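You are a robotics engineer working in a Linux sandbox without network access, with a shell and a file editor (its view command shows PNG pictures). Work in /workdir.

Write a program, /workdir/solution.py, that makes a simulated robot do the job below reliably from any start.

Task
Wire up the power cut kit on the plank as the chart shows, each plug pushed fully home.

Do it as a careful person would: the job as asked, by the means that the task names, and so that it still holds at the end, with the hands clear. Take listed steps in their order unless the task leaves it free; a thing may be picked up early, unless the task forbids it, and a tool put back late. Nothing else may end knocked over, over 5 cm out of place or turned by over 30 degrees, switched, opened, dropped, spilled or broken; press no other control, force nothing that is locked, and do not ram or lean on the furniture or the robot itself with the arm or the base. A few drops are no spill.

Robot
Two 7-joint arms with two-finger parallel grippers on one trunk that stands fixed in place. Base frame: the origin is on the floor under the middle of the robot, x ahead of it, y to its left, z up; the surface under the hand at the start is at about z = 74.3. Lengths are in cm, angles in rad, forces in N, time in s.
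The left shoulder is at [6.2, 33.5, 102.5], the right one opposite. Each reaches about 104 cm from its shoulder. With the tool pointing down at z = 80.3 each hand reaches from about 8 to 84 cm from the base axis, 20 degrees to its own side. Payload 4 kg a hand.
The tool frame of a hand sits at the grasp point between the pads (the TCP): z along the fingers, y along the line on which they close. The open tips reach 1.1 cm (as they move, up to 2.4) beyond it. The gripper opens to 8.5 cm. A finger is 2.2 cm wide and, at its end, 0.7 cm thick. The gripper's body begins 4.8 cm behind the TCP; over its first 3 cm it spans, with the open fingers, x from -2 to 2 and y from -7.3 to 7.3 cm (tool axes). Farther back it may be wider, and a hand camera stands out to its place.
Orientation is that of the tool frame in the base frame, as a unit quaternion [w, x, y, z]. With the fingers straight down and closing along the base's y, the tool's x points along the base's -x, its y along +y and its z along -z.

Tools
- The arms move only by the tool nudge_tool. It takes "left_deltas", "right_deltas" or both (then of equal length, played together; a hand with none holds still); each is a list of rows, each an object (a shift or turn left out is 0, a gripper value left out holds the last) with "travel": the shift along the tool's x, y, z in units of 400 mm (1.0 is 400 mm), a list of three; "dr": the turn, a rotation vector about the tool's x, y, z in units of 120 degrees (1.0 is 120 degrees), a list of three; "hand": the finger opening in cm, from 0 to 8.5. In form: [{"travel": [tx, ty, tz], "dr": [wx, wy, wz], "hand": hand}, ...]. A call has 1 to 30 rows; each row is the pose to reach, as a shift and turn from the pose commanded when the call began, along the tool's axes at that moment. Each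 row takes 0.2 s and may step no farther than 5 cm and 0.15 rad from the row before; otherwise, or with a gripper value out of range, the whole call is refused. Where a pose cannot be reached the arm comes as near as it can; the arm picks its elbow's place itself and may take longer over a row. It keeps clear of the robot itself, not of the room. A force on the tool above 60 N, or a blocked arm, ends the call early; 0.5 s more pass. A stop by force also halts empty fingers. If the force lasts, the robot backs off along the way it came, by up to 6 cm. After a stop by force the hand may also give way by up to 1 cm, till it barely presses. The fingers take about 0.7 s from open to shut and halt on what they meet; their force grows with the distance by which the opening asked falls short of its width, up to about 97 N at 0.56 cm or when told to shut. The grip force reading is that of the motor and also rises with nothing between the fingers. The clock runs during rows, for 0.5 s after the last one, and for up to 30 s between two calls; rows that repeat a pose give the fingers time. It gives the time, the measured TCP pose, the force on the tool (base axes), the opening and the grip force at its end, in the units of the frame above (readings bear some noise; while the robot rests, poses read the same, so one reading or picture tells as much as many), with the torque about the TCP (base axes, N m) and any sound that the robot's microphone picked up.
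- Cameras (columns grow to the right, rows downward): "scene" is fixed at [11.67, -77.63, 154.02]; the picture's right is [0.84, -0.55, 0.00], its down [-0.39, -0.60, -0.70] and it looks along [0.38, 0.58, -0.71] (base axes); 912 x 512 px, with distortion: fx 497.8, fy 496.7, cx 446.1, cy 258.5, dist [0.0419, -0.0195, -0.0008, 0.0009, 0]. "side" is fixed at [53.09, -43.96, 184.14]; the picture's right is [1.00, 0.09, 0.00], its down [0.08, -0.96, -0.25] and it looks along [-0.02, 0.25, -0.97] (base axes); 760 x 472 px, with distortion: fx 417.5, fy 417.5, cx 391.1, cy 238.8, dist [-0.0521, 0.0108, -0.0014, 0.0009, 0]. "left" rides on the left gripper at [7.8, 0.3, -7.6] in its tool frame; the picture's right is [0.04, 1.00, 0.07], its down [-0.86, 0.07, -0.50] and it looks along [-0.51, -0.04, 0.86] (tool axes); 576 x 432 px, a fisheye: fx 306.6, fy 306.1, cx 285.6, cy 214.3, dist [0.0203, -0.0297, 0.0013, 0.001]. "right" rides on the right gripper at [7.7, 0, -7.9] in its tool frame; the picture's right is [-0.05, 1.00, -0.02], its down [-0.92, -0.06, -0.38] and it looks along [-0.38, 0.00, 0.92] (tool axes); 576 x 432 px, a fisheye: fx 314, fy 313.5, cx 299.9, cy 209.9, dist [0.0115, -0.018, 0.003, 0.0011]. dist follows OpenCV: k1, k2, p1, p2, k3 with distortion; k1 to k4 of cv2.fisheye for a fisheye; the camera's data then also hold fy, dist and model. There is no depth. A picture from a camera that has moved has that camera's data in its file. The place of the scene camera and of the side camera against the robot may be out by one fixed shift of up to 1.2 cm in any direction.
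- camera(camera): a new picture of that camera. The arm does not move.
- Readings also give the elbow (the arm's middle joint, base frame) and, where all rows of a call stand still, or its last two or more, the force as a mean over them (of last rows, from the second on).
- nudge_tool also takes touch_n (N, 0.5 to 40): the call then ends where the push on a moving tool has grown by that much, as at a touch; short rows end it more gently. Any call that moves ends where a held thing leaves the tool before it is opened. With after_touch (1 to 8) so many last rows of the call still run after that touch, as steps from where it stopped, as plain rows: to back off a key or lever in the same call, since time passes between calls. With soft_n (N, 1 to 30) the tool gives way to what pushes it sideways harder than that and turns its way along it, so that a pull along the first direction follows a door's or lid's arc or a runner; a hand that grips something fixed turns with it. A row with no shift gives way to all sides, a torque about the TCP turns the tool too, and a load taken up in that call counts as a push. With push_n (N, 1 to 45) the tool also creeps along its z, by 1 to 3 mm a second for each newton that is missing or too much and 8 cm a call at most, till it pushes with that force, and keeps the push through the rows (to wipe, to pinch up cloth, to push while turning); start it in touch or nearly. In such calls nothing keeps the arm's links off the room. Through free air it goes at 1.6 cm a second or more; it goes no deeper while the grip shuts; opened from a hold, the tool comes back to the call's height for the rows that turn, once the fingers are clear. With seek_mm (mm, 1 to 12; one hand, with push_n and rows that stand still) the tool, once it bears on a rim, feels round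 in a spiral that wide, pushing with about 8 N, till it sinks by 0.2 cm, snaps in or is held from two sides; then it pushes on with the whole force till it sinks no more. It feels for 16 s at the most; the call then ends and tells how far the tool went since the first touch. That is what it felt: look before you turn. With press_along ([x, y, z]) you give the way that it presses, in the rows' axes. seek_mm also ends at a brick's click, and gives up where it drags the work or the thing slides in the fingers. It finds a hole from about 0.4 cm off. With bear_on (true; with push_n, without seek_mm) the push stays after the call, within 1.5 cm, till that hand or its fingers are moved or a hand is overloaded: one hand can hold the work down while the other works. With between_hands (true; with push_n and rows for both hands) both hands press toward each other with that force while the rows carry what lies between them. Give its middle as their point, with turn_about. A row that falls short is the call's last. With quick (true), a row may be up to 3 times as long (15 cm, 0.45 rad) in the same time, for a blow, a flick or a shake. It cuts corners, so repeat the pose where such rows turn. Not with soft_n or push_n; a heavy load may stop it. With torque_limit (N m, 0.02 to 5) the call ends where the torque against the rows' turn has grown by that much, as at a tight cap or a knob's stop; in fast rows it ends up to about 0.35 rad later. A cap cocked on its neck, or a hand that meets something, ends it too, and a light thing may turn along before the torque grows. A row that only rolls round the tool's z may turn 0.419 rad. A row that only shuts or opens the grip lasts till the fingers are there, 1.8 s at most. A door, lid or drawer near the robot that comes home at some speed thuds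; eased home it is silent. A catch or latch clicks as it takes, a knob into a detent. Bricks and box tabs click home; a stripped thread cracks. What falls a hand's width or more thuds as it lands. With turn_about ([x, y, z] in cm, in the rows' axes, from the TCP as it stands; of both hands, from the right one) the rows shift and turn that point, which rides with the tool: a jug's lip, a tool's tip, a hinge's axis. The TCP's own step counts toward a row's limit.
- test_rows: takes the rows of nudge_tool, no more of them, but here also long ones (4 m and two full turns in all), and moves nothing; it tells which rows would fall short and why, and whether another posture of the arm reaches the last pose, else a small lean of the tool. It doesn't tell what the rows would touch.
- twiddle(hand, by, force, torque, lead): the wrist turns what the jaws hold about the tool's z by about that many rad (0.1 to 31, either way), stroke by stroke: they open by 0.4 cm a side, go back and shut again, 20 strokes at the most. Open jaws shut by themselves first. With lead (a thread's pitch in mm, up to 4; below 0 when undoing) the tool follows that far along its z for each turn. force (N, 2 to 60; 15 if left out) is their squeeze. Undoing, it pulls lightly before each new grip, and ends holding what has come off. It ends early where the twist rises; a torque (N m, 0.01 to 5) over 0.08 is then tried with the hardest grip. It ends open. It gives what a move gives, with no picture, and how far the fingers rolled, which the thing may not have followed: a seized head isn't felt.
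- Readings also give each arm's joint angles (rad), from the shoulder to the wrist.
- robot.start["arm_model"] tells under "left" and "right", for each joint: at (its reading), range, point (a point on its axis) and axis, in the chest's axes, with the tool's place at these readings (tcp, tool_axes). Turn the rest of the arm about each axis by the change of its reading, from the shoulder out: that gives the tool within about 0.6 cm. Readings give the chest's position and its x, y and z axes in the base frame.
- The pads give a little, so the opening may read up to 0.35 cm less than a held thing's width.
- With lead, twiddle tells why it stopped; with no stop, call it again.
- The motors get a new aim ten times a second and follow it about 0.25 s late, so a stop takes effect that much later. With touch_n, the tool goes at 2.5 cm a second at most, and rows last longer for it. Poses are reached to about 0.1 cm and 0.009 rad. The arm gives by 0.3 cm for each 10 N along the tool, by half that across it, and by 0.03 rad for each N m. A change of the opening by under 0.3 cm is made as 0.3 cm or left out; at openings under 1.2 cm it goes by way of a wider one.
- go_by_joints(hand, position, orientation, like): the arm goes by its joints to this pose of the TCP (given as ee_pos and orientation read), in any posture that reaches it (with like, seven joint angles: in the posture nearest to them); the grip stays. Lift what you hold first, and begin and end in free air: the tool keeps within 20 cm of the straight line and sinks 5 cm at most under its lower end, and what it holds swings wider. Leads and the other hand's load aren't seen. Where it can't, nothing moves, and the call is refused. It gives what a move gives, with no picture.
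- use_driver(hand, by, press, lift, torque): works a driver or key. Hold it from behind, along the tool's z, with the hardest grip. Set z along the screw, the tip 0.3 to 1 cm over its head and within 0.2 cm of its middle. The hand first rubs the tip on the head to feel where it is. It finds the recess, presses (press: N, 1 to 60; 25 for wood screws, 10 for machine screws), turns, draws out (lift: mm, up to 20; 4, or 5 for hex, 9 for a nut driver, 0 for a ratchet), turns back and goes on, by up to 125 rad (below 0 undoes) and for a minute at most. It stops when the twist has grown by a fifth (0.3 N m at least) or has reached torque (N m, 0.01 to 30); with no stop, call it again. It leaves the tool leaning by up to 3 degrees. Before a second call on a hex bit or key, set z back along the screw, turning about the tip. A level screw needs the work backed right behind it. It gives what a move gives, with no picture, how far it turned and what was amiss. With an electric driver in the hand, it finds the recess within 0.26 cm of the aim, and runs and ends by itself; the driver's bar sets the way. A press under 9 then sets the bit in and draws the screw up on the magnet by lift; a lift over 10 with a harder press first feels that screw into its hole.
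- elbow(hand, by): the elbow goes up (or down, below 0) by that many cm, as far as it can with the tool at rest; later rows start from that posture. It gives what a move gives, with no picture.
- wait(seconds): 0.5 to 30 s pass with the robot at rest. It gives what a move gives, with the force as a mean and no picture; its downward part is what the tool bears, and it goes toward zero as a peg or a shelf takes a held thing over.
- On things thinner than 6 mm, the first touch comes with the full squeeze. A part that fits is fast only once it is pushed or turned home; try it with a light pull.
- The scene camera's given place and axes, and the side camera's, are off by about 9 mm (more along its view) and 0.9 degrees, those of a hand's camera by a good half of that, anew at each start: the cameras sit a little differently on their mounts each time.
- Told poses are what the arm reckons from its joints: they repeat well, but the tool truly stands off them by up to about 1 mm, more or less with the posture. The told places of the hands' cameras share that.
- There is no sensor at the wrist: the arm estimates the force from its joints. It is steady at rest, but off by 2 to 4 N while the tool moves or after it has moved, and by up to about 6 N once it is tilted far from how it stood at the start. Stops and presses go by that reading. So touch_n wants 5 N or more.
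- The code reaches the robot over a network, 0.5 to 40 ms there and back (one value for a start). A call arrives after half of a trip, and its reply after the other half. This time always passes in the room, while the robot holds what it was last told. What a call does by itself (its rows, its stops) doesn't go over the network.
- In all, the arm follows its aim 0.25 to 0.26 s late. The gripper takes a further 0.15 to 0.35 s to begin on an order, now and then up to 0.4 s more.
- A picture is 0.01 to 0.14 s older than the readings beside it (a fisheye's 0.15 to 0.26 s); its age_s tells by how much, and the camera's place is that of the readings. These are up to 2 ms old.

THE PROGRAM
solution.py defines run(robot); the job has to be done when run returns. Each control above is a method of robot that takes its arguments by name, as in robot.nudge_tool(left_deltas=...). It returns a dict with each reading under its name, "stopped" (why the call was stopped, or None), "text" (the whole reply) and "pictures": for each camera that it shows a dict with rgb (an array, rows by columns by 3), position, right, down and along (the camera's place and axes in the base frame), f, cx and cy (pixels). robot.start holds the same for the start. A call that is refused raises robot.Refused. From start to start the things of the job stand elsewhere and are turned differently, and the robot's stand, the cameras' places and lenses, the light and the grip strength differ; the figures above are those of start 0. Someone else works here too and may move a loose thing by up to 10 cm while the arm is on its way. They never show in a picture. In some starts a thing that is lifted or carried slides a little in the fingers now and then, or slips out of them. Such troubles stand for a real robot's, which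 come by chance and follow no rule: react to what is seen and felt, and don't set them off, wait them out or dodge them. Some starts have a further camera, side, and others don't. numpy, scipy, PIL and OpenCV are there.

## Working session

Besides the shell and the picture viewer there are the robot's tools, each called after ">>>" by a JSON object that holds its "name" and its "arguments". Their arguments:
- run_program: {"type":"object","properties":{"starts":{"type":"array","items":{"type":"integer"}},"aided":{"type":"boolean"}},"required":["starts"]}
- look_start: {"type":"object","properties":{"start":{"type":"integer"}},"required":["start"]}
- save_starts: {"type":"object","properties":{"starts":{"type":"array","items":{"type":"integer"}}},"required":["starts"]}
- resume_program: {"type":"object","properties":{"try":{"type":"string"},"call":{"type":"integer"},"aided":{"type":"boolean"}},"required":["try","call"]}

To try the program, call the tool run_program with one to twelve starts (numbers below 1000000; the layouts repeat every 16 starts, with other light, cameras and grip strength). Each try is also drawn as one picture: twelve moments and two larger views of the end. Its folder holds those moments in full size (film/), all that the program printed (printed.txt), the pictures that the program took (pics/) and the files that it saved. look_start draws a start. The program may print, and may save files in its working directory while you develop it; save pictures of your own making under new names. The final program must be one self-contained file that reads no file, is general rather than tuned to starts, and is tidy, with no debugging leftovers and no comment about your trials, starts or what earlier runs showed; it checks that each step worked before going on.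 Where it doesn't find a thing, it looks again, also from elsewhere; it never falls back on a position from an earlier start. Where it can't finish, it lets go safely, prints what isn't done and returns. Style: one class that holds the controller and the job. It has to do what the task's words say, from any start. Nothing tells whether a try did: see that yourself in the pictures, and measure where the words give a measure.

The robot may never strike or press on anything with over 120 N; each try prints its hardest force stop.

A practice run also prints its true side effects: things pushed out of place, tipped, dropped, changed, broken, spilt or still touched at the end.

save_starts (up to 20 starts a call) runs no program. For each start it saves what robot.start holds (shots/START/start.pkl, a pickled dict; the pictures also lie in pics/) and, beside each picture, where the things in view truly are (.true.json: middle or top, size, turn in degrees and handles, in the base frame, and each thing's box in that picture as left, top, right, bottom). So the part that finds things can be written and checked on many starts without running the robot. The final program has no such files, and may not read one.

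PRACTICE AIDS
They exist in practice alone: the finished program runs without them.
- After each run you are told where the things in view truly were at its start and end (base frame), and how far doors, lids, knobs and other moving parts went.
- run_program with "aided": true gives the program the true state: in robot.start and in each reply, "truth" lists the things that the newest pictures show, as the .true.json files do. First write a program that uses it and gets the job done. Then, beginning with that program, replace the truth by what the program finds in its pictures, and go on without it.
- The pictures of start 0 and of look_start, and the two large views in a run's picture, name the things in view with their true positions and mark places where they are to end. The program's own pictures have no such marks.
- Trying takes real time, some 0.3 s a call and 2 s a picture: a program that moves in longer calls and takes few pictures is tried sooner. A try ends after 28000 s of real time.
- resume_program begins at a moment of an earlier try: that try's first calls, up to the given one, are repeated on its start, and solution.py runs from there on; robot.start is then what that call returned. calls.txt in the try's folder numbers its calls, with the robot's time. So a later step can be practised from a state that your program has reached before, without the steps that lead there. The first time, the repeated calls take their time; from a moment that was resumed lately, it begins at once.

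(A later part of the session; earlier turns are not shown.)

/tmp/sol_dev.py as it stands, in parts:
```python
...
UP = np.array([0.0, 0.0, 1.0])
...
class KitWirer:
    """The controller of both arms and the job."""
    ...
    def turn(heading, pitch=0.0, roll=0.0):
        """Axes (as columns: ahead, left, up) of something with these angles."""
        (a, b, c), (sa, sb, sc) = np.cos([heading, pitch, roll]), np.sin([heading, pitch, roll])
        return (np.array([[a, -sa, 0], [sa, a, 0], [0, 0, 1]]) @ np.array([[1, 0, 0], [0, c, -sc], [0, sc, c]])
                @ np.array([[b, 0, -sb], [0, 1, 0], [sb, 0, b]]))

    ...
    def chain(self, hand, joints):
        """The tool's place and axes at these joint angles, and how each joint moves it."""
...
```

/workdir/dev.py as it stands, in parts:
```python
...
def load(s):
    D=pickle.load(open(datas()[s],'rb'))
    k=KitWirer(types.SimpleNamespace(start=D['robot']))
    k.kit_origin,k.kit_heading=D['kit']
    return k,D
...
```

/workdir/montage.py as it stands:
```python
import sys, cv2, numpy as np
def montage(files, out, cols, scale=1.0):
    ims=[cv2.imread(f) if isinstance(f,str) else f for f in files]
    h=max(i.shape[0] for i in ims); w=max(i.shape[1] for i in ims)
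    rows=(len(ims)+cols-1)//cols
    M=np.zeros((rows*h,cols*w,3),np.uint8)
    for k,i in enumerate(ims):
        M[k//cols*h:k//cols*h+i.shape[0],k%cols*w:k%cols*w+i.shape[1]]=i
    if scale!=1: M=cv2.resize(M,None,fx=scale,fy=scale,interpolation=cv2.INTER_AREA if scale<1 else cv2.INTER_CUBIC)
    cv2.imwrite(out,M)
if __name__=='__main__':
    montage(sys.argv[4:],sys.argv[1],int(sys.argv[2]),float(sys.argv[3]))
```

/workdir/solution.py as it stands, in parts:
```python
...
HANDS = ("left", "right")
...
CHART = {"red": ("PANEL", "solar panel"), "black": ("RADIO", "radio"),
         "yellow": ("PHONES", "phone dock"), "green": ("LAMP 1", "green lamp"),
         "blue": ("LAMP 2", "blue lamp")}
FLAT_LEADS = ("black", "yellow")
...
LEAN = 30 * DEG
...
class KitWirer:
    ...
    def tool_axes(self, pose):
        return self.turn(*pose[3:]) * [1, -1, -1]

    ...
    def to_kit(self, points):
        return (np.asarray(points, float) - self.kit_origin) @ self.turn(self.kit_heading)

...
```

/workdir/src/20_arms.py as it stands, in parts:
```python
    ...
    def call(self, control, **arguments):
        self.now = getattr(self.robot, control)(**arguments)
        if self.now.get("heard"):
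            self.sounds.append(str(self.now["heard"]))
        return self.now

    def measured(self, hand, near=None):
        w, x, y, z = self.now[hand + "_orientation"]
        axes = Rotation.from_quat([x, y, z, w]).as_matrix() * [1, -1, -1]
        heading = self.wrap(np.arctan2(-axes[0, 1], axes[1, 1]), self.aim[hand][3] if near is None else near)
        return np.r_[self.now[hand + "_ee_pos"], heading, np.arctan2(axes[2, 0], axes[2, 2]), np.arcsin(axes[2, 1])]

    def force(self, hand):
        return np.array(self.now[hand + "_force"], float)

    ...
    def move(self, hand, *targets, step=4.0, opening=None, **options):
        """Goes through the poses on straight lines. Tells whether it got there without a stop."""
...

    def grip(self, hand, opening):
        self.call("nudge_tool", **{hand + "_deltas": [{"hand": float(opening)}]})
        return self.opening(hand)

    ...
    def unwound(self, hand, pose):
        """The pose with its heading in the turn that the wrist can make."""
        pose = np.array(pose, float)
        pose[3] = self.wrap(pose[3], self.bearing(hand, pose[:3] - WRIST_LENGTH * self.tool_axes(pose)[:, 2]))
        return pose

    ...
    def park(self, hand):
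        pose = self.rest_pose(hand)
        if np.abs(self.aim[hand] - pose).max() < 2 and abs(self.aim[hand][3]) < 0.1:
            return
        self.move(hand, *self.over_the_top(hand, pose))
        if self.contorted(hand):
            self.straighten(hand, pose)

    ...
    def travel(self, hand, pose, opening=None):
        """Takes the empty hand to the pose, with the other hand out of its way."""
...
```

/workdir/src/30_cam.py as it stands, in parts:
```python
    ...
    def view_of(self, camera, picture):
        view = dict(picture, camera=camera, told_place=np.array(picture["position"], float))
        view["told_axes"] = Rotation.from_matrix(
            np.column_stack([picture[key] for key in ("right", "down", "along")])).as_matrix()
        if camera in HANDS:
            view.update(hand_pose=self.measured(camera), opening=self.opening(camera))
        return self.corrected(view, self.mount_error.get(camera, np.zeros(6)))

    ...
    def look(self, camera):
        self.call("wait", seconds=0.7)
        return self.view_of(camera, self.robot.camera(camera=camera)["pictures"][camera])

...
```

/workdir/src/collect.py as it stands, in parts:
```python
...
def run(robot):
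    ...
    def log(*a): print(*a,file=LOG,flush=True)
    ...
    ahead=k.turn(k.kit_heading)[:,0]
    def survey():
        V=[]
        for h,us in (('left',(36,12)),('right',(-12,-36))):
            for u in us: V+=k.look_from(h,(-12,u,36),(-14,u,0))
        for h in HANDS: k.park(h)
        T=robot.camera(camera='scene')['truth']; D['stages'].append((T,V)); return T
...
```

View /workdir/v/a.png

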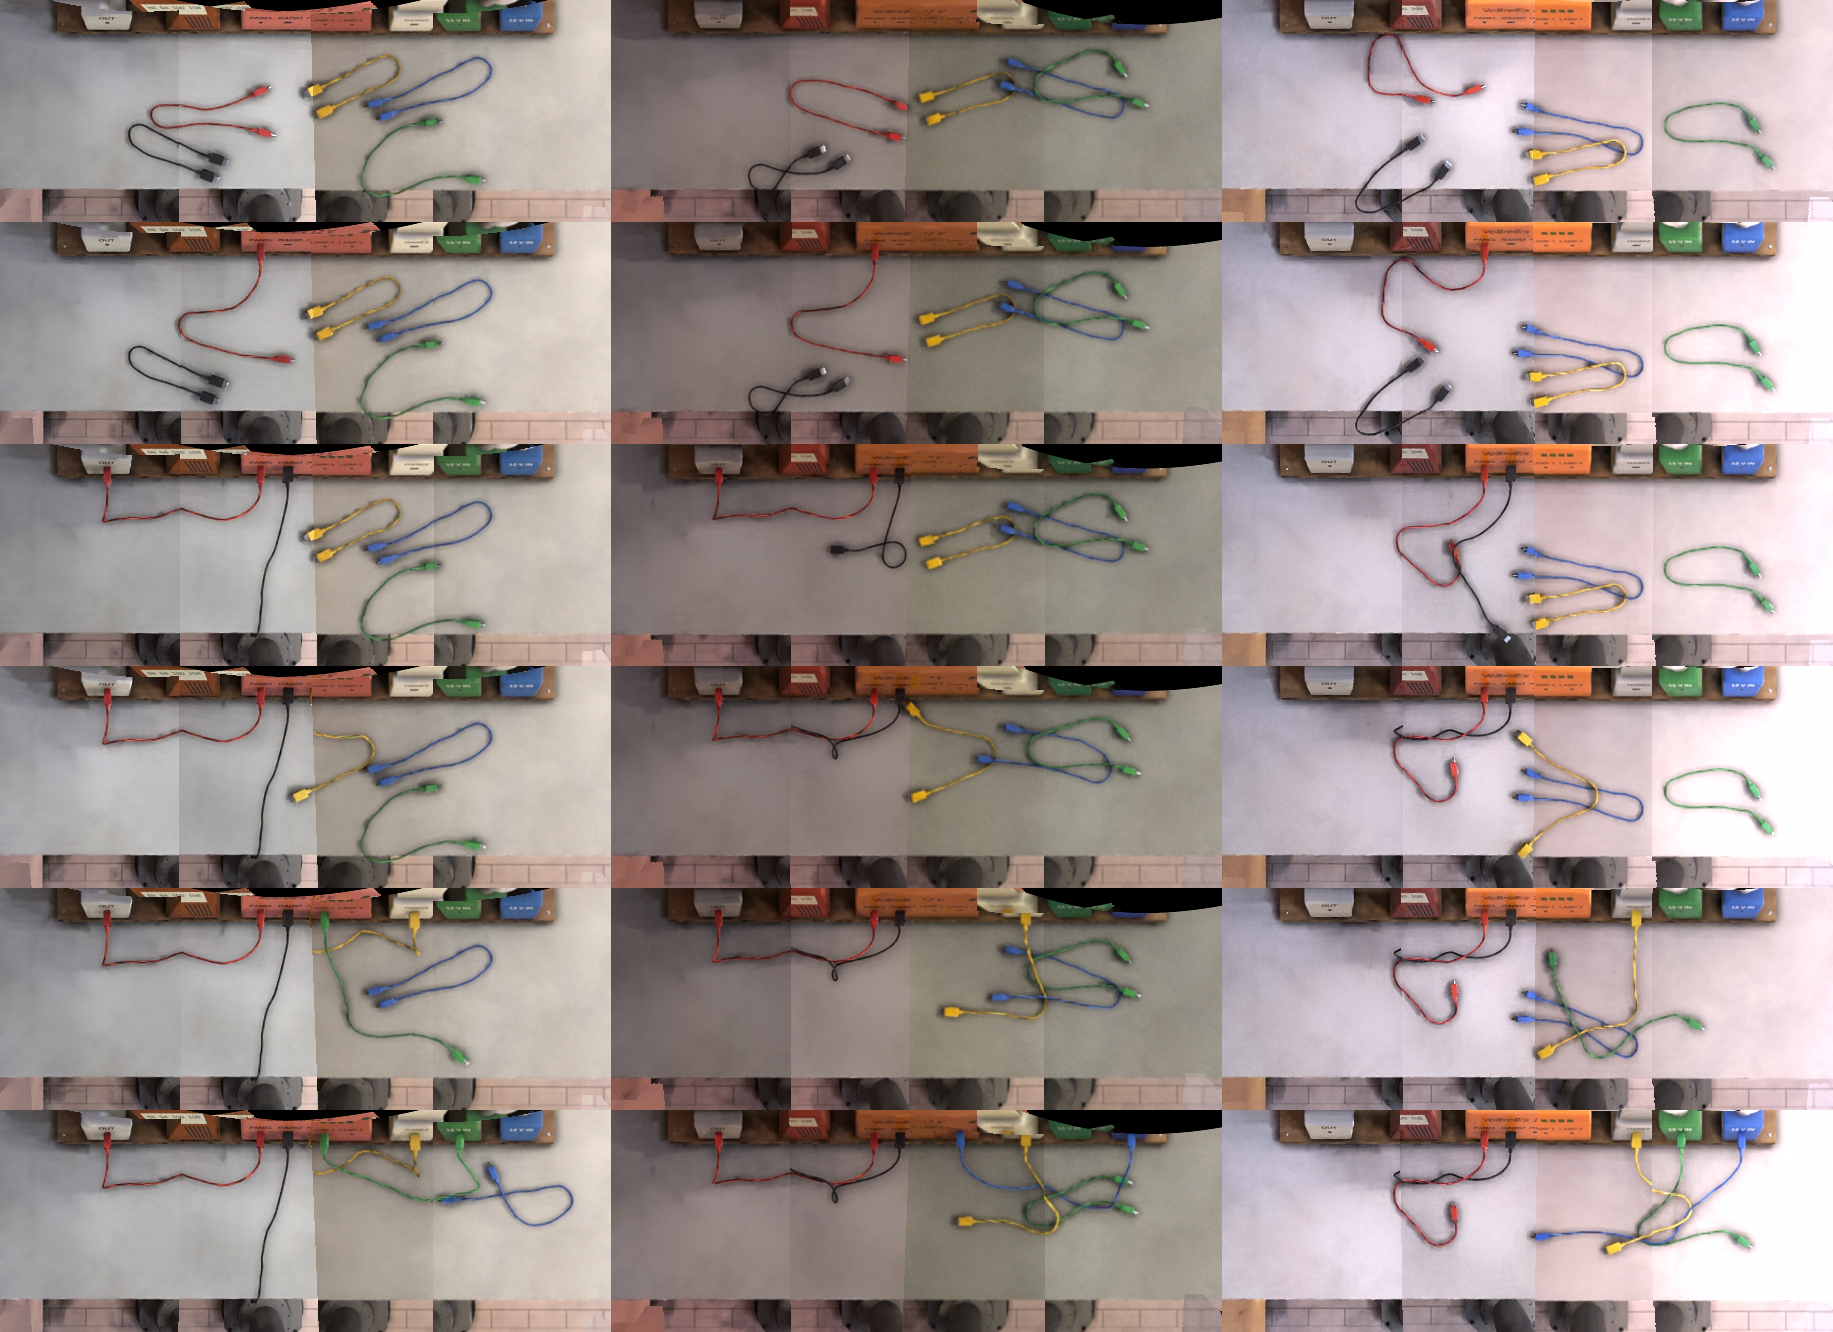

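```bash
cd /workdir && cat > t9.py <<'E'
from dev import *
import re
from scipy.optimize import nnls
A=[];B=[];A2=[];B2=[]
for s in (0,2,4,23,25,12):
    D=pickle.load(open('runs/010_start%d/data.pkl'%s,'rb')); k=KitWirer(types.SimpleNamespace(start=D['robot']))
    L=open('runs/010_start%d/log.txt'%s).read().split('\n'); seq=[]; n0=len(A)
    for i,l in enumerate(L):
        if l.startswith('push'):
            p=L[i-1]; h=p.split()[1]; n=np.array([float(x) for x in re.findall(r'-?\d+\.?\d*',p)][:16]); 
            if 'stopped' not in p: seq.append(n)
        elif l.startswith('=====') and seq:
            for j in range(1,len(seq)):
                a,b=seq[0],seq[j]; pl,ax,J=k.chain(h,b[9:16]); J=J*np.array([30]*3+[1]*3)[:,None]; ahead=k.turn(a[3])[:,0]
                F=b[6:9]-a[6:9]; r=3.2*ahead-2.15*UP; W=np.r_[F,np.cross(r,F)]
                d=(b[:6]-a[:6])-np.r_[.3*j*ahead,0,0,0]
                M=np.c_[J*(J.T@W), np.r_[ax[:,2]*(ax[:,2]@F),0,0,0], np.r_[F-ax[:,2]*(ax[:,2]@F),0,0,0]]
                A.append(M[:3]);B.append(d[:3]); left=k.turn(a[3])[:,1]
                A2.append(-left@M[3:]); B2.append(d[4])
            seq=[]
    if len(A)>n0+3:
        x,_=nnls(np.vstack(A[n0:]),np.hstack(B[n0:])); print(s,x[:7]*1e6,x[7:]*10,(np.vstack(A[n0:])@x-np.hstack(B[n0:])).reshape(-1,3).std(0))
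A=np.vstack(A);B=np.hstack(B)
for G in (np.eye(9),np.eye(9)[:,:7],np.array([[1,1,1,1,0,0,0,0,0],[0,0,0,0,1,1,1,0,0]]).T):
    x,_=nnls(A@G,B); x=G@x; print(x[:7]*1e6,x[7:]*10,(A@x-B).reshape(-1,3).std(0),np.polyfit(np.array(A2)@x,B2,1),np.mean(B2)*100,np.mean(np.array(A2)@x)*100)
E
python t9.py
```

```text
0 [ 0.    7.21 15.66 11.28  0.    0.    0.  ] [0.3  0.26] [0.03 0.04 0.04]
2 [      3.16       0.         0.         0.        23.53       5.96 3637777.27] [0.28 0.45] [0.04 0.03 0.02]
4 [18.79  0.    0.   14.72  0.    0.01  0.  ] [0.34 0.3 ] [0.12 0.06 0.05]
23 [       0.          0.          9.99        6.8        15.61        0.   14656220.02] [0.35 0.38] [0.06 0.05 0.04]
25 [      6.97       0.         5.33       0.        16.22       0.   7424123.21] [0.32 0.57] [0.1  0.1  0.05]
12 [      9.12       0.         7.4        5.85       0.         7.01 2604045.55] [0.35 0.4 ] [0.12 0.05 0.07]
[     10.02       0.         5.31       6.93       0.         6.48 1804083.81] [0.34 0.39] [0.1  0.07 0.06] [ 0.02 -0.01] -1.251908396946566 0.7394453925412687
[21.3  29.28  0.   13.34 81.05 39.84  0.  ] [0. 0.] [0.15 0.13 0.16] [ 1.03 -0.  ] -1.251908396946566 -1.1731347472227993
[13.37 13.37 13.37 13.37 31.26 31.26 31.26] [0. 0.] [0.15 0.12 0.16] [1.13 0.  ] -1.251908396946566 -1.1101875338652627
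```

```bash
cd /workdir && cp src/collect.py src/collect2.py && python - <<'E'
s=open('src/20_arms.py').read()
s=s.replace('''    def grip(self, hand, opening):''','''    def settle(self, hand):
        """Lets the free hand come to rest, and keeps its aim in step with where it is."""
        self.call("wait", seconds=0.7)
        miss = self.measured(hand) - self.aim[hand]
        self.aim[hand] = self.aim[hand] + miss * np.where(np.abs(miss) > [0.12] * 3 + [0.01] * 3, 0.9, 0.3)

    def grip(self, hand, opening):''')
open('src/20_arms.py','w').write(s)
s=open('src/30_cam.py').read()
s=s.replace('''        self.call("wait", seconds=0.7)
''','''        if camera in HANDS:
            self.settle(camera)
''')
open('src/30_cam.py','w').write(s)
s=open('src/collect2.py').read()
head=s[:s.index('    def survey():')]
open('src/exp_head.py','w').write(head)
open('src/collect.py','w').write(head+'''
    rng=np.random.default_rng(int(robot.start['left_ee_pos'][0]*100)); R=[]; TR=[]
    def truth(c):
        T=[t for cam in ('scene',h) for t in robot.camera(camera=cam)['truth'] if t['name'].endswith('plug')]; return min(T,key=lambda t:np.linalg.norm(np.array(t['centre'])-c))
    flat=rng.random()<.5
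    P=[t for t in D['truth'] if t['name'].endswith('plug')]
    def free(t):
        c=np.array(t['centre']); return min(sorted(np.linalg.norm(c-o['centre']) for o in P)[1],6)+min(-k.to_kit(c)[0],12)-abs(t['tilt']-90)
    t=max([t for t in P if (t['name'].split()[0] in FLAT_LEADS)==flat],key=free); lead=t['name'].split()[0]; h='left' if lead in('red','black') else 'right'
    hd=np.radians(t['yaw']+90); g=np.r_[np.array(t['centre'])+k.turn(hd)@[-1.3,0,0],hd,LEAN,0]; g[2]=k.table+2.72; g=k.unwound(h,g)
    k.park(h); k.travel(h,g+[0,0,4,0,0,0],opening=2.7 if flat else 2.2); k.settle(h); k.move(h,g,step=.5,touch_n=8); o=k.grip(h,0)
    tipoff=k.tool_axes(np.r_[0,0,0,0,LEAN,0]).T@[3.52,0,-2.22 if flat else -2.12]; K=k.turn(k.kit_heading)
    k.move(h,k.aim[h]+[0,0,6,0,0,0])
    for trial in range(10):
        name=CHART[lead][trial//5]
        s=k.socket[name]
        def at(d,y=0,z=0):
            pose=np.r_[s,k.kit_heading,LEAN,0]; pose[:3]+=K@[d,y,z]-k.tool_axes(pose)@tipoff; return pose
        def tip():
            m=k.measured(h); return (m[:3]+k.tool_axes(m)@tipoff-s)@K
        k.move(h,k.aim[h]-np.r_[2*ahead,0,0,0],at(-4),at(-2),step=2); k.settle(h); k.settle(h)
        t=truth(k.aim[h][:3]); m=k.measured(h); tipoff=k.tool_axes(m).T@(t['centre']+ahead*t['size'][2]/2-m[:3])
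        a=rng.random()*6.28; r=(0,.1,.2,.3,.15)[trial%5]; y,z=r*np.cos(a),r*np.sin(a)
        k.move(h,at(-.3,y,z)); k.settle(h); f0=k.force(h); k.sounds=[]; c0=k.now['clock']
        F=lambda:(k.force(h)-f0)@K
        k.call('nudge_tool',**{h+'_deltas':[{}]*3},push_n=10,seek_mm=8,press_along=(k.tool_axes(k.aim[h]).T@(ahead+.15*UP)).tolist())
        log('TRIAL',name,'tilt',t['tilt'],np.array([y,z]),tipoff,'seek',tip(),F(),round(k.now['clock']-c0),k.sounds,k.now['stopped'],[b for a,b in k.now.items() if 'went' in a])
        k.aim[h]=k.measured(h); k.aim[h][:3]-=.05*(k.force(h)-f0); line=''
        for i in range(12):
            if k.sounds or F()[0]<-36: break
            f=F(); e=at(0)-k.measured(h); ok=k.move(h,k.aim[h]+np.r_[K@[.3,.03*f[1],.03*f[2]+.08],.7*e[3:]],step=.15)
            line+=' |%.2f,%.1f,%.1f:%.0f,%.0f,%.0f'%(*tip(),*F())+('' if ok else '!')
        log('   PUSH',line,k.sounds); S.append('%.2f%s%.0f'%(r,'S' if k.sounds else 'X',-F()[0]))
        if k.sounds and trial%5==0:
            b=k.aim[h].copy(); rec=[]
            for d in np.r_[np.zeros((1,6)),np.diag([.5,.3,.3,.03,.03,.03]),-np.diag([.5,.3,.3,.03,.03,.03]),np.zeros((1,6))]:
                k.move(h,b+np.r_[K@d[:3],d[3:]]); k.call('wait',seconds=.7); rec.append((k.aim[h].copy(),k.measured(h),k.force(h),k.now[h+'_ft_torque'],k.now[h+'_joint angles']))
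            R.append((h,name,rec))
        k.move(h,k.measured(h)); line=''
        for i in range(14):
            f=F(); k.move(h,k.aim[h]+np.r_[K@[-.4,.03*f[1],.03*f[2]-.08],0,0,0],step=.2); line+=' %.0f'%F()[0]
            if tip()[0]<-.3: break
        log('   PULL',line)
    D['R']=R; pickle.dump(D,open('data.pkl','wb')); print(lead,S)
''')
E
cat src/[0-9]*.py src/collect.py > solution.py
```

```text
(no output)
```

>>> {"name": "run_program", "arguments": {"starts": [0,2,4,23,25,12], "aided": true}}

```text
start 0: the program ran to its end; ended at 488 s after 281 calls; force stops 0; side effects: kit green lead a is still touched; picture: runs/011_start0/film.png
truly, at the start (base frame, cm): red lead middle [59.0, 4.6, 74.6]; red plug middle [58.2, -6.4, 74.9], turned -161.0 degrees; red plug middle [60.3, -8.2, 74.9], turned -178.0 degrees; black lead middle [53.1, 20.3, 74.6]; black plug middle [43.0, 12.8, 74.8], turned 119.0 degrees; black plug middle [54.5, 12.3, 74.8], turned 163.0 degrees; yellow lead middle [43.9, -7.4, 74.6]; yellow plug middle [47.3, 3.5, 74.8], turned -25.0 degrees; yellow plug middle [47.4, -0.3, 74.8], turned -13.0 degrees; green lead middle [52.8, -50.4, 74.6]; green plug middle [42.1, -54.4, 74.9], turned 125.0 degrees; green plug middle [46.1, -60.6, 74.9], turned 123.0 degrees; blue lead middle [43.9, -18.3, 74.6]; blue plug middle [48.3, -6.3, 74.9], turned -31.0 degrees; blue plug middle [53.9, -10.2, 74.9], turned -73.0 degrees
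truly, at the end (base frame, cm): red lead middle [59.0, 4.6, 74.6]; red plug middle [58.2, -6.4, 74.9], turned -161.0 degrees; red plug middle [60.3, -8.2, 74.9], turned -178.0 degrees; black lead middle [53.1, 20.3, 74.6]; black plug middle [43.0, 12.8, 74.8], turned 119.0 degrees; black plug middle [54.5, 12.3, 74.8], turned 163.0 degrees; yellow lead middle [43.9, -7.4, 74.6]; yellow plug middle [47.3, 3.5, 74.8], turned -25.0 degrees; yellow plug middle [47.4, -0.3, 74.8], turned -13.0 degrees; green lead middle [55.9, -37.6, 76.2]; green plug middle [58.0, -41.2, 79.3], turned -99.0 degrees; green plug middle [50.5, -47.4, 74.9], turned 129.0 degrees; blue lead middle [43.9, -18.3, 74.6]; blue plug middle [48.3, -6.3, 74.9], turned -31.0 degrees; blue plug middle [53.9, -10.2, 74.9], turned -73.0 degrees
green ['0.00S19', '0.10S23', '0.20X39', '0.30X38', '0.15X42', '0.00X38', '0.10X38', '0.20X36', '0.30X41', '0.15X38']

start 2: the program ran to its end; ended at 340 s after 241 calls; force stops 0; side effects: kit red lead a is still touched; picture: runs/011_start2/film.png
truly, at the start (base frame, cm): red lead middle [59.1, 5.4, 73.6]; red plug middle [53.0, -5.7, 73.9], turned 152.0 degrees; red plug middle [60.8, -6.8, 73.9], turned -169.0 degrees; black lead middle [54.9, 13.5, 73.5]; black plug middle [47.7, 6.8, 73.8], turned 145.0 degrees; black plug middle [50.3, 4.3, 73.8], turned 147.0 degrees; yellow lead middle [58.5, -27.0, 73.5]; yellow plug middle [54.3, -17.8, 73.8], turned 12.0 degrees; yellow plug middle [58.6, -16.9, 73.8], turned 12.0 degrees; green lead middle [40.4, -28.8, 73.6]; green plug middle [35.0, -42.2, 73.9], turned 157.0 degrees; green plug middle [47.5, -36.9, 73.9], turned 172.0 degrees; blue lead middle [53.4, -40.8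, 73.5]; blue plug middle [50.7, -29.0, 73.9], turned 5.0 degrees; blue plug middle [53.5, -27.4, 73.9], turned 1.0 degrees
truly, at the end (base frame, cm): red lead middle [63.3, 15.5, 74.5]; red plug middle [76.0, 19.0, 77.8], turned -104.0 degrees; red plug middle [65.0, 1.0, 73.9], turned -171.0 degrees; black lead middle [51.7, 14.7, 73.5]; black plug middle [47.1, 6.1, 73.8], turned 165.0 degrees; black plug middle [50.3, 4.5, 73.8], turned 159.0 degrees; yellow lead middle [58.5, -27.0, 73.5]; yellow plug middle [54.3, -17.8, 73.8], turned 12.0 degrees; yellow plug middle [58.6, -16.9, 73.8], turned 12.0 degrees; green lead middle [40.4, -28.8, 73.6]; green plug middle [35.0, -42.2, 73.9], turned 157.0 degrees; green plug middle [47.5, -36.9, 73.9], turned 172.0 degrees; blue lead middle [53.4, -40.8, 73.5]; blue plug middle [50.7, -29.0, 73.9], turned 5.0 degrees; blue plug middle [53.5, -27.4, 73.9], turned 1.0 degrees
red ['0.00S0', '0.10S0', '0.20S8', '0.30S10', '0.15S9', '0.00S0', '0.10S2', '0.20S9', '0.30S9', '0.15S10']

start 4: the program ran to its end; ended at 489 s after 300 calls; force stops 0; side effects: kit yellow lead b is still touched; picture: runs/011_start4/film.png
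truly, at the start (base frame, cm): red lead middle [55.7, 25.4, 73.7]; red plug middle [54.9, 13.0, 74.0], turned -173.0 degrees; red plug middle [59.3, 13.5, 74.0], turned -173.0 degrees; black lead middle [50.0, 25.0, 73.7]; black plug middle [44.3, 16.6, 73.8], turned 153.0 degrees; black plug middle [48.1, 15.0, 73.8], turned 163.0 degrees; yellow lead middle [58.3, -15.2, 73.7]; yellow plug middle [60.5, -8.5, 73.9], turned 25.0 degrees; yellow plug middle [57.6, -4.2, 73.8], turned -10.0 degrees; green lead middle [56.9, -38.4, 74.1]; green plug middle [49.3, -42.3, 74.3], turned 131.0 degrees; green plug middle [52.5, -50.5, 74.0], turned 175.0 degrees; blue lead middle [59.8, -31.4, 73.7]; blue plug middle [51.7, -22.4, 74.0], turned 71.0 degrees; blue plug middle [64.1, -17.7, 74.0], turned -17.0 degrees
truly, at the end (base frame, cm): red lead middle [55.7, 25.4, 73.7]; red plug middle [54.9, 13.0, 74.0], turned -173.0 degrees; red plug middle [59.3, 13.5, 74.0], turned -173.0 degrees; black lead middle [50.0, 25.0, 73.7]; black plug middle [44.3, 16.6, 73.8], turned 153.0 degrees; black plug middle [48.1, 15.0, 73.8], turned 163.0 degrees; yellow lead middle [58.1, -25.4, 75.0]; yellow plug middle [63.2, -20.8, 74.2], turned -8.0 degrees; yellow plug middle [67.9, -22.0, 77.5], turned -88.0 degrees; green lead middle [57.0, -38.4, 74.1]; green plug middle [49.3, -42.3, 74.3], turned 131.0 degrees; green plug middle [52.5, -50.5, 74.0], turned 172.0 degrees; blue lead middle [59.1, -32.0, 73.7]; blue plug middle [47.3, -23.3, 74.0], turned 53.0 degrees; blue plug middle [64.8, -17.7, 74.0], turned -5.0 degrees; wiring chart middle [96.2, -6.1, 94.3], turned -88.0 degrees
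yellow ['0.00S14', '0.10S15', '0.20S15', '0.30S15', '0.15X9', '0.00S16', '0.10S16', '0.20S17', '0.30S27', '0.15S17']

start 23: the program ran to its end; ended at 488 s after 265 calls; force stops 0; side effects: none; picture: runs/011_start23/film.png
truly, at the start (base frame, cm): red lead middle [58.0, 41.7, 75.2]; red plug middle [53.4, 36.9, 75.6], turned 173.0 degrees; red plug middle [56.3, 27.5, 75.6], turned -153.0 degrees; black lead middle [35.5, 41.7, 75.0]; black plug middle [40.1, 31.9, 75.4], turned -122.0 degrees; black plug middle [44.8, 37.9, 75.4], turned -138.0 degrees; yellow lead middle [46.1, 4.5, 75.4]; yellow plug middle [41.0, 13.0, 75.4], turned 22.0 degrees; yellow plug middle [45.4, 14.8, 75.4], turned 12.0 degrees; green lead middle [54.4, -17.3, 75.2]; green plug middle [49.0, -29.1, 75.6], turned 139.0 degrees; green plug middle [55.6, -26.0, 75.6], turned 130.0 degrees; blue lead middle [50.7, 4.3, 75.2]; blue plug middle [49.3, 17.5, 75.6], turned 5.0 degrees; blue plug middle [54.1, 16.5, 75.6], turned -11.0 degrees
truly, at the end (base frame, cm): red lead middle [58.0, 41.7, 75.2]; red plug middle [53.4, 36.9, 75.6], turned 173.0 degrees; red plug middle [56.3, 27.5, 75.6], turned -153.0 degrees; black lead middle [35.5, 41.7, 75.0]; black plug middle [40.1, 31.9, 75.4], turned -122.0 degrees; black plug middle [44.8, 37.9, 75.4], turned -138.0 degrees; yellow lead middle [46.1, 4.5, 75.4]; yellow plug middle [41.0, 13.0, 75.4], turned 22.0 degrees; yellow plug middle [45.4, 14.8, 75.4], turned 12.0 degrees; green lead middle [54.4, -17.3, 75.2]; green plug middle [49.0, -29.1, 75.6], turned 139.0 degrees; green plug middle [55.6, -26.0, 75.6], turned 130.0 degrees; blue lead middle [50.7, 4.3, 75.2]; blue plug middle [49.3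, 17.5, 75.6], turned 5.0 degrees; blue plug middle [54.1, 16.5, 75.6], turned -11.0 degrees; wiring chart middle [97.8, 11.1, 94.3], turned -83.0 degrees
black ['0.00X39', '0.10X37', '0.20X36', '0.30X0', '0.15X0', '0.00X-1', '0.10X-1', '0.20X-0', '0.30X0', '0.15X-1']

start 25: the program ran to its end; ended at 478 s after 290 calls; force stops 0; side effects: kit green lead a is still touched; picture: runs/011_start25/film.png
truly, at the start (base frame, cm): red lead middle [58.3, 12.3, 73.7]; red plug middle [50.7, 2.2, 74.0], turned 161.0 degrees; red plug middle [56.3, 0.4, 74.0], turned 147.0 degrees; black lead middle [46.2, 24.1, 73.8]; black plug middle [49.6, 17.5, 74.0], turned -166.0 degrees; black plug middle [46.9, 13.1, 73.9], turned -155.0 degrees; yellow lead middle [56.8, -15.1, 73.7]; yellow plug middle [53.0, -5.8, 73.9], turned 10.0 degrees; yellow plug middle [57.3, -5.1, 73.9], turned 10.0 degrees; green lead middle [56.8, -33.3, 73.9]; green plug middle [51.0, -44.6, 74.0], turned 152.0 degrees; green plug middle [57.9, -42.0, 74.0], turned 117.0 degrees; blue lead middle [54.1, -32.7, 73.7]; blue plug middle [57.5, -20.2, 74.1], turned -25.0 degrees; blue plug middle [61.5, -22.1, 74.0], turned -25.0 degrees
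truly, at the end (base frame, cm): red lead middle [58.3, 12.3, 73.7]; red plug middle [50.7, 2.2, 74.0], turned 161.0 degrees; red plug middle [56.3, 0.4, 74.0], turned 147.0 degrees; black lead middle [46.2, 24.1, 73.8]; black plug middle [49.6, 17.5, 74.0], turned -166.0 degrees; black plug middle [46.9, 13.1, 73.9], turned -155.0 degrees; yellow lead middle [56.8, -15.1, 73.7]; yellow plug middle [53.0, -5.8, 73.9], turned 10.0 degrees; yellow plug middle [57.3, -5.1, 73.9], turned 10.0 degrees; green lead middle [52.4, -34.2, 74.7]; green plug middle [62.8, -34.3, 77.4], turned -97.0 degrees; green plug middle [62.3, -32.7, 74.1], turned -136.0 degrees; blue lead middle [54.0, -32.6, 73.7]; blue plug middle [57.5, -20.2, 74.0], turned -24.0 degrees; blue plug middle [61.5, -22.0, 74.0], turned -26.0 degrees; wiring chart middle [94.4, -17.9, 94.8], turned -100.0 degrees
green ['0.00S19', '0.10S21', '0.20S18', '0.30S20', '0.15S16', '0.00S19', '0.10S18', '0.20S18', '0.30S18', '0.15S15']

start 12: the program ran to its end; ended at 525 s after 318 calls; force stops 0; side effects: kit red lead a is still touched; picture: runs/011_start12/film.png
truly, at the start (base frame, cm): red lead middle [56.5, 18.7, 74.3]; red plug middle [59.3, 5.3, 74.6], turned -150.0 degrees; red plug middle [64.6, 11.2, 74.6], turned -137.0 degrees; black lead middle [50.3, 24.0, 74.4]; black plug middle [51.2, 12.0, 74.5], turned -165.0 degrees; black plug middle [58.6, 19.4, 74.5], turned -164.0 degrees; yellow lead middle [57.1, -16.5, 74.4]; yellow plug middle [54.6, -6.7, 74.5], turned 1.0 degrees; yellow plug middle [59.0, -6.6, 74.5], turned 1.0 degrees; green lead middle [49.9, -24.0, 74.3]; green plug middle [40.5, -30.7, 74.6], turned 137.0 degrees; green plug middle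 [43.7, -33.8, 74.6], turned 137.0 degrees; blue lead middle [61.5, -27.9, 74.4]; blue plug middle [57.9, -15.5, 74.6], turned 9.0 degrees; blue plug middle [63.8, -15.6, 74.6], turned 41.0 degrees
truly, at the end (base frame, cm): red lead middle [60.6, 23.7, 76.5]; red plug middle [70.8, 33.6, 78.6], turned -97.0 degrees; red plug middle [69.1, 10.4, 74.8], turned 29.0 degrees; black lead middle [50.3, 22.8, 74.3]; black plug middle [51.2, 12.0, 74.5], turned -161.0 degrees; black plug middle [58.8, 16.5, 74.6], turned -155.0 degrees; yellow lead middle [57.1, -16.5, 74.4]; yellow plug middle [54.6, -6.7, 74.5], turned 1.0 degrees; yellow plug middle [59.0, -6.6, 74.5], turned 1.0 degrees; green lead middle [49.9, -24.0, 74.3]; green plug middle [40.5, -30.7, 74.6], turned 137.0 degrees; green plug middle [43.7, -33.8, 74.6], turned 137.0 degrees; blue lead middle [61.5, -27.9, 74.4]; blue plug middle [57.9, -15.5, 74.6], turned 9.0 degrees; blue plug middle [63.8, -15.6, 74.6], turned 41.0 degrees
red ['0.00S24', '0.10X16', '0.20X17', '0.30X6', '0.15X0', '0.00X15', '0.10X7', '0.20X17', '0.30X10', '0.15X17']
```

```bash
cd /workdir && for s in 0 4 12; do grep -E 'TRIAL|PUSH|PULL' runs/011_start$s/log.txt | sed -E 's/  +/ /g' | cut -c1-260 | head -18; done
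```

```text
TRIAL LAMP 1 tilt 90 [-0. 0.] [ 2.07 -0.03 3.6 ] seek [ 0.47 0. -0.02] [-12.73 -3.38 11.2 ] 17 [] None [[0.18, -0.15, -0.1]]
 PUSH |0.50,0.0,-0.1:-14,-1,6 |0.52,0.0,-0.0:-19,-2,5 |0.62,0.0,-0.0:-19,-1,2 |0.91,0.0,-0.0:-19,-1,-0 ['snap']
 PULL 10 18 23 28 23 2
TRIAL LAMP 1 tilt 89 [ 0.1 -0.02] [2.08 0.01 3.55] seek [ 0.49 -0.04 0. ] [-6.01 3.53 -5.6 ] 17 [] None [[0.45, -0.06, 0.39]]
 PUSH |0.64,-0.0,0.1:-11,1,-4 |0.68,-0.0,0.1:-16,-2,-4 |0.70,-0.0,0.1:-21,-2,-1 |0.93,-0.0,0.2:-20,-1,-3 |1.15,-0.0,0.2:-23,-1,-3 ['snap']
 PULL 5 11 17 23 28 28 1
TRIAL LAMP 1 tilt 88 [-0.11 0.17] [ 1.85 -0.08 3.61] seek [0.41 0.04 0.17] [-14.56 1.9 11.9 ] 17 [] None [[0.21, -0.21, -0.03]]
 PUSH |0.44,0.0,0.2:-14,1,7 |0.47,0.0,0.2:-17,1,4 |0.51,0.1,0.2:-21,-0,4 |0.55,0.1,0.2:-25,0,3 |0.64,0.1,0.2:-27,-1,1 |0.65,0.1,0.2:-34,-1,2 |0.66,0.1,0.2:-39,-2,3 []
 PULL 9 18 22 0
TRIAL LAMP 1 tilt 83 [-0.29 -0.08] [ 1.82 -0.08 3.59] seek [ 0.31 -0.03 0.44] [ 0.06 -0.4 -1.2 ] 11 [] stopped in row 3 (right hand): it sank and bears again, or is held from two sides; the commanded pose is now the measured one [[0.49, -0.06, 0.78]]
 PUSH |0.32,-0.0,0.4:-7,1,-0 |0.34,0.0,0.4:-11,2,-1 |0.40,0.0,0.4:-16,0,-1 |0.40,0.0,0.4:-20,-0,-1 |0.50,0.0,0.4:-24,-1,-0 |0.55,0.0,0.4:-29,-1,1 |0.64,0.1,0.5:-32,-1,-1 |0.67,0.1,0.5:-38,-1,1 []
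 PULL 4 12 19 1
TRIAL LAMP 1 tilt 78 [-0.15 0.03] [ 1.72 -0.06 3.67] seek [ 0.34 -0.01 0.3 ] [0.16 0.94 0.5 ] 10 [] stopped in row 3 (right hand): it sank and bears again, or is held from two sides; the commanded pose is now the measured one [[0.17, -0.17, 0.21]]
 PUSH |0.34,0.0,0.3:-7,1,1 |0.34,0.0,0.3:-11,2,2 |0.48,0.0,0.4:-13,-0,1 |0.48,0.0,0.4:-18,1,2 |0.50,0.0,0.4:-23,0,2 |0.50,0.0,0.4:-27,0,2 |0.56,0.0,0.4:-31,-0,0 |0.62,0.1,0.4:-34,-2,1 |0.65,0.1,0.4:-36,-2,1 |0.74,0.1,0.5:-42,-2,2 []
 PULL 7 12 18 1
TRIAL green lamp tilt 76 [-0. -0.] [ 1.57 -0.05 3.72] seek [0.55 0.01 0.45] [ 0.75 -0.29 1.4 ] 11 [] stopped in row 3 (right hand): it sank and bears again, or is held from two sides; the commanded pose is now the measured one [[0.49, -0.18, 0.56]]
 PUSH |0.52,0.0,0.4:-6,1,-2 |0.51,0.0,0.5:-11,1,-0 |0.51,0.0,0.4:-17,1,2 |0.52,-0.0,0.4:-22,2,2 |0.52,-0.0,0.4:-25,2,0 |0.72,0.0,0.6:-32,2,3 |0.80,0.0,0.7:-33,1,2 |0.93,0.0,0.8:-38,3,3 []
 PULL 3 11 15 1
TRIAL PHONES tilt 90 [-0. -0.] [1.94 0.09 3.69] seek [ 0.2 -0.05 0.04] [-8.3 0.25 -1.6 ] 17 [] None [[0.27, -0.24, 0.06]]
 PUSH |0.21,-0.1,0.1:-13,-0,-2 |0.46,-0.1,0.0:-15,1,-3 |0.84,-0.1,0.1:-14,1,-4 ['snap']
 PULL 4 10 17 23 26 0
TRIAL PHONES tilt 91 [-0.03 -0.1 ] [1.93 0.04 3.72] seek [ 0.25 -0.01 -0.02] [-9.36 4.69 1.4 ] 17 [] None [[0.25, -0.17, 0.19]]
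 PUSH |0.26,0.0,0.0:-14,4,1 |0.52,-0.1,0.0:-14,2,0 |0.85,-0.0,0.0:-15,1,-1 ['snap']
 PULL 6 13 21 27 29 -0
TRIAL PHONES tilt 91 [-0.17 -0.11] [1.88 0.1 3.78] seek [ 0.18 -0.08 0.05] [ -3.36 11.31 -11.2 ] 17 [] None [[0.24, 0.06, 0.29]]
 PUSH |0.22,-0.1,0.1:-13,5,-5 |0.44,-0.1,0.1:-15,5,-4 |0.82,-0.1,0.1:-15,2,-4 ['snap']
 PULL -1 5 12 19 27 26 -0
TRIAL PHONES tilt 89 [ 0.3 -0.05] [1.96 0.04 3.78] seek [ 0.31 -0.03 0.06] [-5.53 -0.83 1. ] 17 [] None [[0.32, -0.52, 0.03]]
 PUSH |0.30,-0.0,0.1:-9,1,0 |0.32,-0.0,0.1:-16,1,2 |0.52,-0.0,0.1:-16,0,-1 |0.89,-0.1,0.1:-15,1,-2 ['snap']
 PULL 7 15 21 28 29 1
TRIAL PHONES tilt 89 [ 0.15 -0.01] [1.88 0.05 3.73] seek [ 0.2 -0.05 0.17] [-0.51 -0.48 -0.3 ] 16 [] stopped in row 3 (right hand): it sank and bears again, or is held from two sides; the commanded pose is now the measured one [[0.29, -0.34, 0.16]]
 PUSH |0.18,-0.1,0.2:-7,-1,2 |0.18,-0.0,0.2:-14,-0,1 |0.32,-0.0,0.2:-15,-0,0 |0.40,-0.0,0.2:-18,-0,1 |0.41,-0.0,0.1:-25,-2,2 |0.41,-0.0,0.1:-26,-1,1 |0.41,-0.0,0.1:-28,-2,3 |0.42,-0.0,0.1:-27,-4,2 |0.44,-0.0,0.1:-28,-4,3! |0.44,-0.0,0.1:-27,-2,4 |0.45,-0.0,0.1
 PULL 4 11 19 25 -1
TRIAL phone dock tilt 87 [0. 0.] [1.86 0.04 3.74] seek [ 0.2 -0.04 0.02] [-2.87 4.39 0.9 ] 17 [] None [[0.23, -0.16, 0.06]]
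 PUSH |0.22,-0.1,0.0:-8,4,0 |0.22,-0.1,0.0:-13,3,1 |0.35,-0.1,0.0:-18,3,1 |0.75,-0.1,0.0:-16,2,-2 ['snap']
 PULL 8 15 22 31 26 2
TRIAL PANEL tilt 90 [0. 0.] [1.82 0.04 3.61] seek [ 0.38 -0.09 0.14] [-5.03 -0.89 -1.8 ] 17 [] None [[0.2, -0.26, 0.09]]
 PUSH |0.37,-0.1,0.1:-11,1,1 |0.38,-0.1,0.2:-16,1,2 |0.40,-0.1,0.1:-21,2,1 |0.42,-0.1,0.1:-24,2,2 |0.65,-0.1,0.2:-24,1,0 |0.88,-0.1,0.2:-24,1,0 ['snap']
 PULL 3 12 16 23 23 0
TRIAL PANEL tilt 90 [ 0.08 -0.06] [1.78 0.03 3.66] seek [ 0.39 -0.06 0.15] [-7.88 2. -1.8 ] 17 [] None [[0.32, -0.06, 0.3]]
 PUSH |0.36,-0.1,0.1:-11,1,-1 |0.38,-0.1,0.1:-16,1,-1 |0.43,-0.1,0.1:-22,1,2 |0.48,-0.1,0.2:-22,1,1 |0.50,-0.1,0.2:-24,1,1 |0.51,-0.1,0.2:-24,0,2 |0.51,-0.1,0.2:-24,0,2! |0.51,-0.1,0.2:-25,0,4 |0.52,-0.1,0.2:0,1,1! |0.53,-0.1,0.2:-5,1,1 |0.53,-0.1,0.2:-11,2,2 
 PULL 6 13 19 2
TRIAL PANEL tilt 87 [ 0.19 -0.07] [1.78 0. 3.74] seek [ 0.37 -0.03 0.33] [-8.84 1.59 -2. ] 17 [] None [[0.28, -0.31, 0.49]]
 PUSH |0.38,-0.0,0.3:-16,2,1 |0.43,-0.0,0.3:-19,2,-0 |0.48,-0.0,0.3:-23,3,1 |0.52,-0.0,0.3:-24,2,1 |0.52,-0.0,0.3:-24,1,2 |0.53,-0.0,0.3:-25,-0,3 |0.55,-0.0,0.3:-25,-0,3! |0.55,-0.0,0.3:-24,-1,2 |0.56,-0.0,0.3:-2,-0,1! |0.55,-0.0,0.3:-6,-0,2 |0.56,-0.0,0.3:-12
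 PULL 5 10 -1
TRIAL PANEL tilt 83 [0.13 0.27] [1.74 0.03 3.68] seek [ 0.39 -0.1 0.43] [ 0.61 -0.94 -2.5 ] 12 [] stopped in row 3 (left hand): it sank and bears again, or is held from two sides; the commanded pose is now the measured one [[0.24, -0.29, 0.26]]
 PUSH |0.37,-0.1,0.4:-5,1,-0 |0.37,-0.1,0.4:-12,1,2 |0.37,-0.1,0.4:-14,2,1 |0.41,-0.1,0.4:-19,2,2 |0.49,-0.1,0.4:-22,1,1 |0.50,-0.1,0.4:-22,1,2 |0.51,-0.1,0.4:-21,-0,2 |0.51,-0.1,0.4:-22,0,3! |0.53,-0.1,0.4:-22,-1,3 |0.53,-0.1,0.4:-23,-0,3 |0.53,-0.1,0.4:1,-1,
 PULL 8 13 21 2
TRIAL PANEL tilt 81 [0.14 0.06] [1.65 0.09 3.81] seek [ 0.26 -0.07 0.22] [ 0.44 -1.16 0. ] 7 [] stopped in row 3 (left hand): it sank and bears again, or is held from two sides; the commanded pose is now the measured one [[0.16, -0.12, 0.18]]
 PUSH |0.26,-0.1,0.2:-6,-1,2 |0.24,-0.1,0.2:-10,1,2 |0.25,-0.1,0.2:-16,1,3 |0.41,-0.1,0.4:-18,1,2 |0.42,-0.1,0.4:-22,2,2 |0.45,-0.1,0.4:-24,1,1 |0.48,-0.1,0.3:-24,0,1 |0.50,-0.1,0.3:-25,-0,2 |0.50,-0.1,0.3:-26,-0,4! |0.51,-0.1,0.3:-25,-1,2 |0.52,-0.1,0.3:-25,-
 PULL 6 11 19 1
TRIAL solar panel tilt 80 [0. 0.] [1.77 0.07 3.8 ] seek [ 0.49 -0.11 0.35] [-5.21 -7.96 -3. ] 17 [] None [[0.38, -0.26, 0.48]]
 PUSH |0.49,-0.1,0.4:-13,-5,-2 |0.50,-0.1,0.4:-17,-3,-0 |0.50,-0.1,0.4:-21,-3,0 |0.58,-0.1,0.4:-24,-2,2 |0.59,-0.1,0.3:-24,-1,1 |0.59,-0.1,0.3:-25,1,2 |0.60,-0.1,0.4:-25,1,4! |0.61,-0.1,0.4:-25,2,3 |0.61,-0.1,0.4:1,-0,1! |0.61,-0.1,0.4:-5,-1,2 |0.61,-0.1,0.4:-
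 PULL 5 14 18 1
```

```bash
cd /workdir && grep -E 'TRIAL|PUSH|PULL' runs/011_start23/log.txt | sed -E 's/  +/ /g' | cut -c1-260 | head -4; grep -B8 -m1 TRIAL runs/011_start23/log.txt | sed -E 's/  +/ /g' | cut -c1-200;  python - <<'E'
from dev import *
for s in (0,4,12):
    D=pickle.load(open('runs/011_start%d/data.pkl'%s,'rb'))
    for h,name,rec in D['R'][:1]:
        K=KitWirer.turn(rec[0][0][3]); print(s,h,name,rec[0][4])
        for i in range(6):
            a,b=rec[1+i],rec[7+i]; print(i,(a[1]-b[1])[:3]@K/2,(a[1]-b[1])[3:]*50,(a[2]-b[2])@K/2,np.subtract(a[3],b[3])@K/2)
E
```

```text
TRIAL RADIO tilt 90 [-0. 0.] [-5.91 -5.83 3.84] seek [-6.48 2.76 -0.93] [-4.76 -3.1 2.9 ] 17 [] None [[0.01, -0.1, 0.02]]
 PUSH |-5.66,3.0,-2.0:-14,1,2 |-5.41,3.0,-2.3:-18,1,1 |-5.30,3.0,-2.4:-24,4,0 |-5.32,2.9,-2.5:-28,2,0 |-5.28,3.0,-2.5:-34,3,0 |-5.24,3.0,-2.5:-39,3,1 []
 PULL 3
TRIAL RADIO tilt 90 [ 0.08 -0.06] [-13.41 0.09 4.07] seek [-12.88 -5.39 -2.88] [-5.58 0.51 -2.4 ] 17 [] None [[-0.05, 0.48, 0.04]]
 go_by left [ 40.38 40.64 109.04 -0. 0. -0.01] [ 1. 0.2 -0.4] [-0.21 0.1 0.02 1.61 -0.01 1.43 0.23] 2.69 113.7 
 nudge left [39.67 36.98 94.55 -0.25 0.24 0. ] [1.8 1.2 0.9] [-0.24 0.07 -0.02 2.19 -0.17 0.68 0.59] 2.69 121.4 
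 nudge left [39.26 33.78 82.01 -0.48 0.45 -0. ] [0.8 1. 2.6] [-1.04 0.68 -1.02 2.53 -1.05 -0.31 1.8 ] 2.69 127.3 
 nudge left [39.16 33.82 82.01 -0.49 0.45 -0. ] [ 1.1 -0.1 1.7] [-1.04 0.68 -1.01 2.53 -1.04 -0.3 1.81] 0.0 128.4 
 nudge left [39.24 33.74 88.04 -0.49 0.45 -0. ] [-0.6 0.6 1.1] [-0.69 0.22 -0.43 2.46 -0.96 0.27 1.68] 0.0 129.8 
 nudge left [62.25 22.25 81.87 0.1 0.52 -0. ] [1.2 1.3 2.3] [-0.2 0.83 -0.76 1.9 -1.52 -0.69 1.4 ] 0.0 134.0 
 nudge left [66.41 19.59 83.77 0.2 0.37 0.06] [-1.7 0.5 2.2] [-0.11 0.93 -0.82 1.51 -1.96 -0.96 1.81] 0.0 138.0 stopped in row 3 (left hand): the arm was blocked (hand on something o 
 nudge left [66.4 19.5 83.79 0.21 0.38 0.12] [-5.4 -2.7 4.8] [-0.06 0.93 -0.79 1.48 -1.95 -1.02 1.81] 0.0 156.3 
TRIAL RADIO tilt 90 [-0. 0.] [-5.91 -5.83 3.84] seek [-6.48 2.76 -0.93] [-4.76 -3.1 2.9 ] 17 [] None [[0.01, -0.1, 0.02]]
0 right LAMP 1 [0.464, 0.714, 0.065, 1.85, 1.056, 0.265, -1.562]
0 [-0.    0.    0.01] [ 0.2  -0.63 -0.1 ] [-8.92 -1.53  2.85] [ 0.05  0.24 -0.04]
1 [-0.01  0.02 -0.01] [-0.17 -0.2  -0.28] [ 0.52 -2.8   0.6 ] [-0.05  0.23  0.03]
2 [-0.01  0.    0.01] [ 0.05 -0.43  0.16] [ 1.54  0.81 -4.6 ] [ 0.02  0.24 -0.03]
3 [-0.01 -0.05 -0.01] [ 2.12 -0.16  0.15] [-0.32 -0.51 -0.4 ] [-0.09  0.1  -0.24]
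4 [-0.06  0.   -0.07] [0.2  2.38 0.13] [ 0.67  0.52 -0.6 ] [ 0.02  0.16 -0.12]
5 [ 0.   -0.05 -0.01] [-0.22 -0.01  3.07] [-1.05 -0.68  0.75] [-0.06 -0.01 -0.15]
4 right PHONES [1.143, 1.204, 1.201, 1.463, 1.838, -0.764, -2.841]
0 [ 0.02 -0.    0.02] [-0.03 -0.73 -0.09] [-10.27  -1.84   2.35] [-0.1   0.06 -0.1 ]
1 [0.01 0.01 0.01] [-0.27 -0.   -0.24] [-1.44 -2.55 -0.2 ] [-0.15  0.02 -0.08]
2 [ 0.   -0.    0.01] [-0.1  -0.29  0.03] [ 1.23  0.71 -3.8 ] [-0.12  0.02 -0.14]
3 [-0.   -0.06 -0.01] [ 2.03  0.1  -0.13] [ 0.85  0.12 -0.55] [-0.05  0.06 -0.38]
4 [-0.05  0.01 -0.07] [ 0.19  2.6  -0.1 ] [-0.57 -0.43 -0.45] [0.03 0.16 0.13]
5 [ 0.   -0.05 -0.01] [-0.08  0.14  2.81] [ 0.12 -0.85  0.05] [-0.04 -0.07 -0.01]
12 left PANEL [0.773, 0.883, 0.457, 1.529, -0.449, 0.326, -0.042]
0 [0.01 0.   0.05] [-0.17 -1.24  0.07] [-5.59  0.38  3.35] [ 0.06 -0.11  0.04]
1 [-0.01  0.01  0.02] [-0.24 -0.31 -0.16] [ 0.32 -3.08 -0.55] [-0.02  0.    0.02]
2 [0.   0.   0.03] [-0.02 -0.53  0.29] [ 1.8  -1.14 -4.05] [ 0.02 -0.02 -0.02]
3 [-0.01 -0.04  0.02] [2.   0.16 0.1 ] [ 0.1  -0.39 -0.7 ] [ 0.13 -0.03 -0.16]
4 [-0.05 -0.01 -0.05] [0.12 2.18 0.2 ] [ 0.96 -0.44 -1.  ] [ 0.06  0.03 -0.06]
5 [-0.01 -0.06  0.  ] [-0.1   0.35  2.74] [-0.5  -1.32 -0.2 ] [0.09 0.   0.  ]
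```

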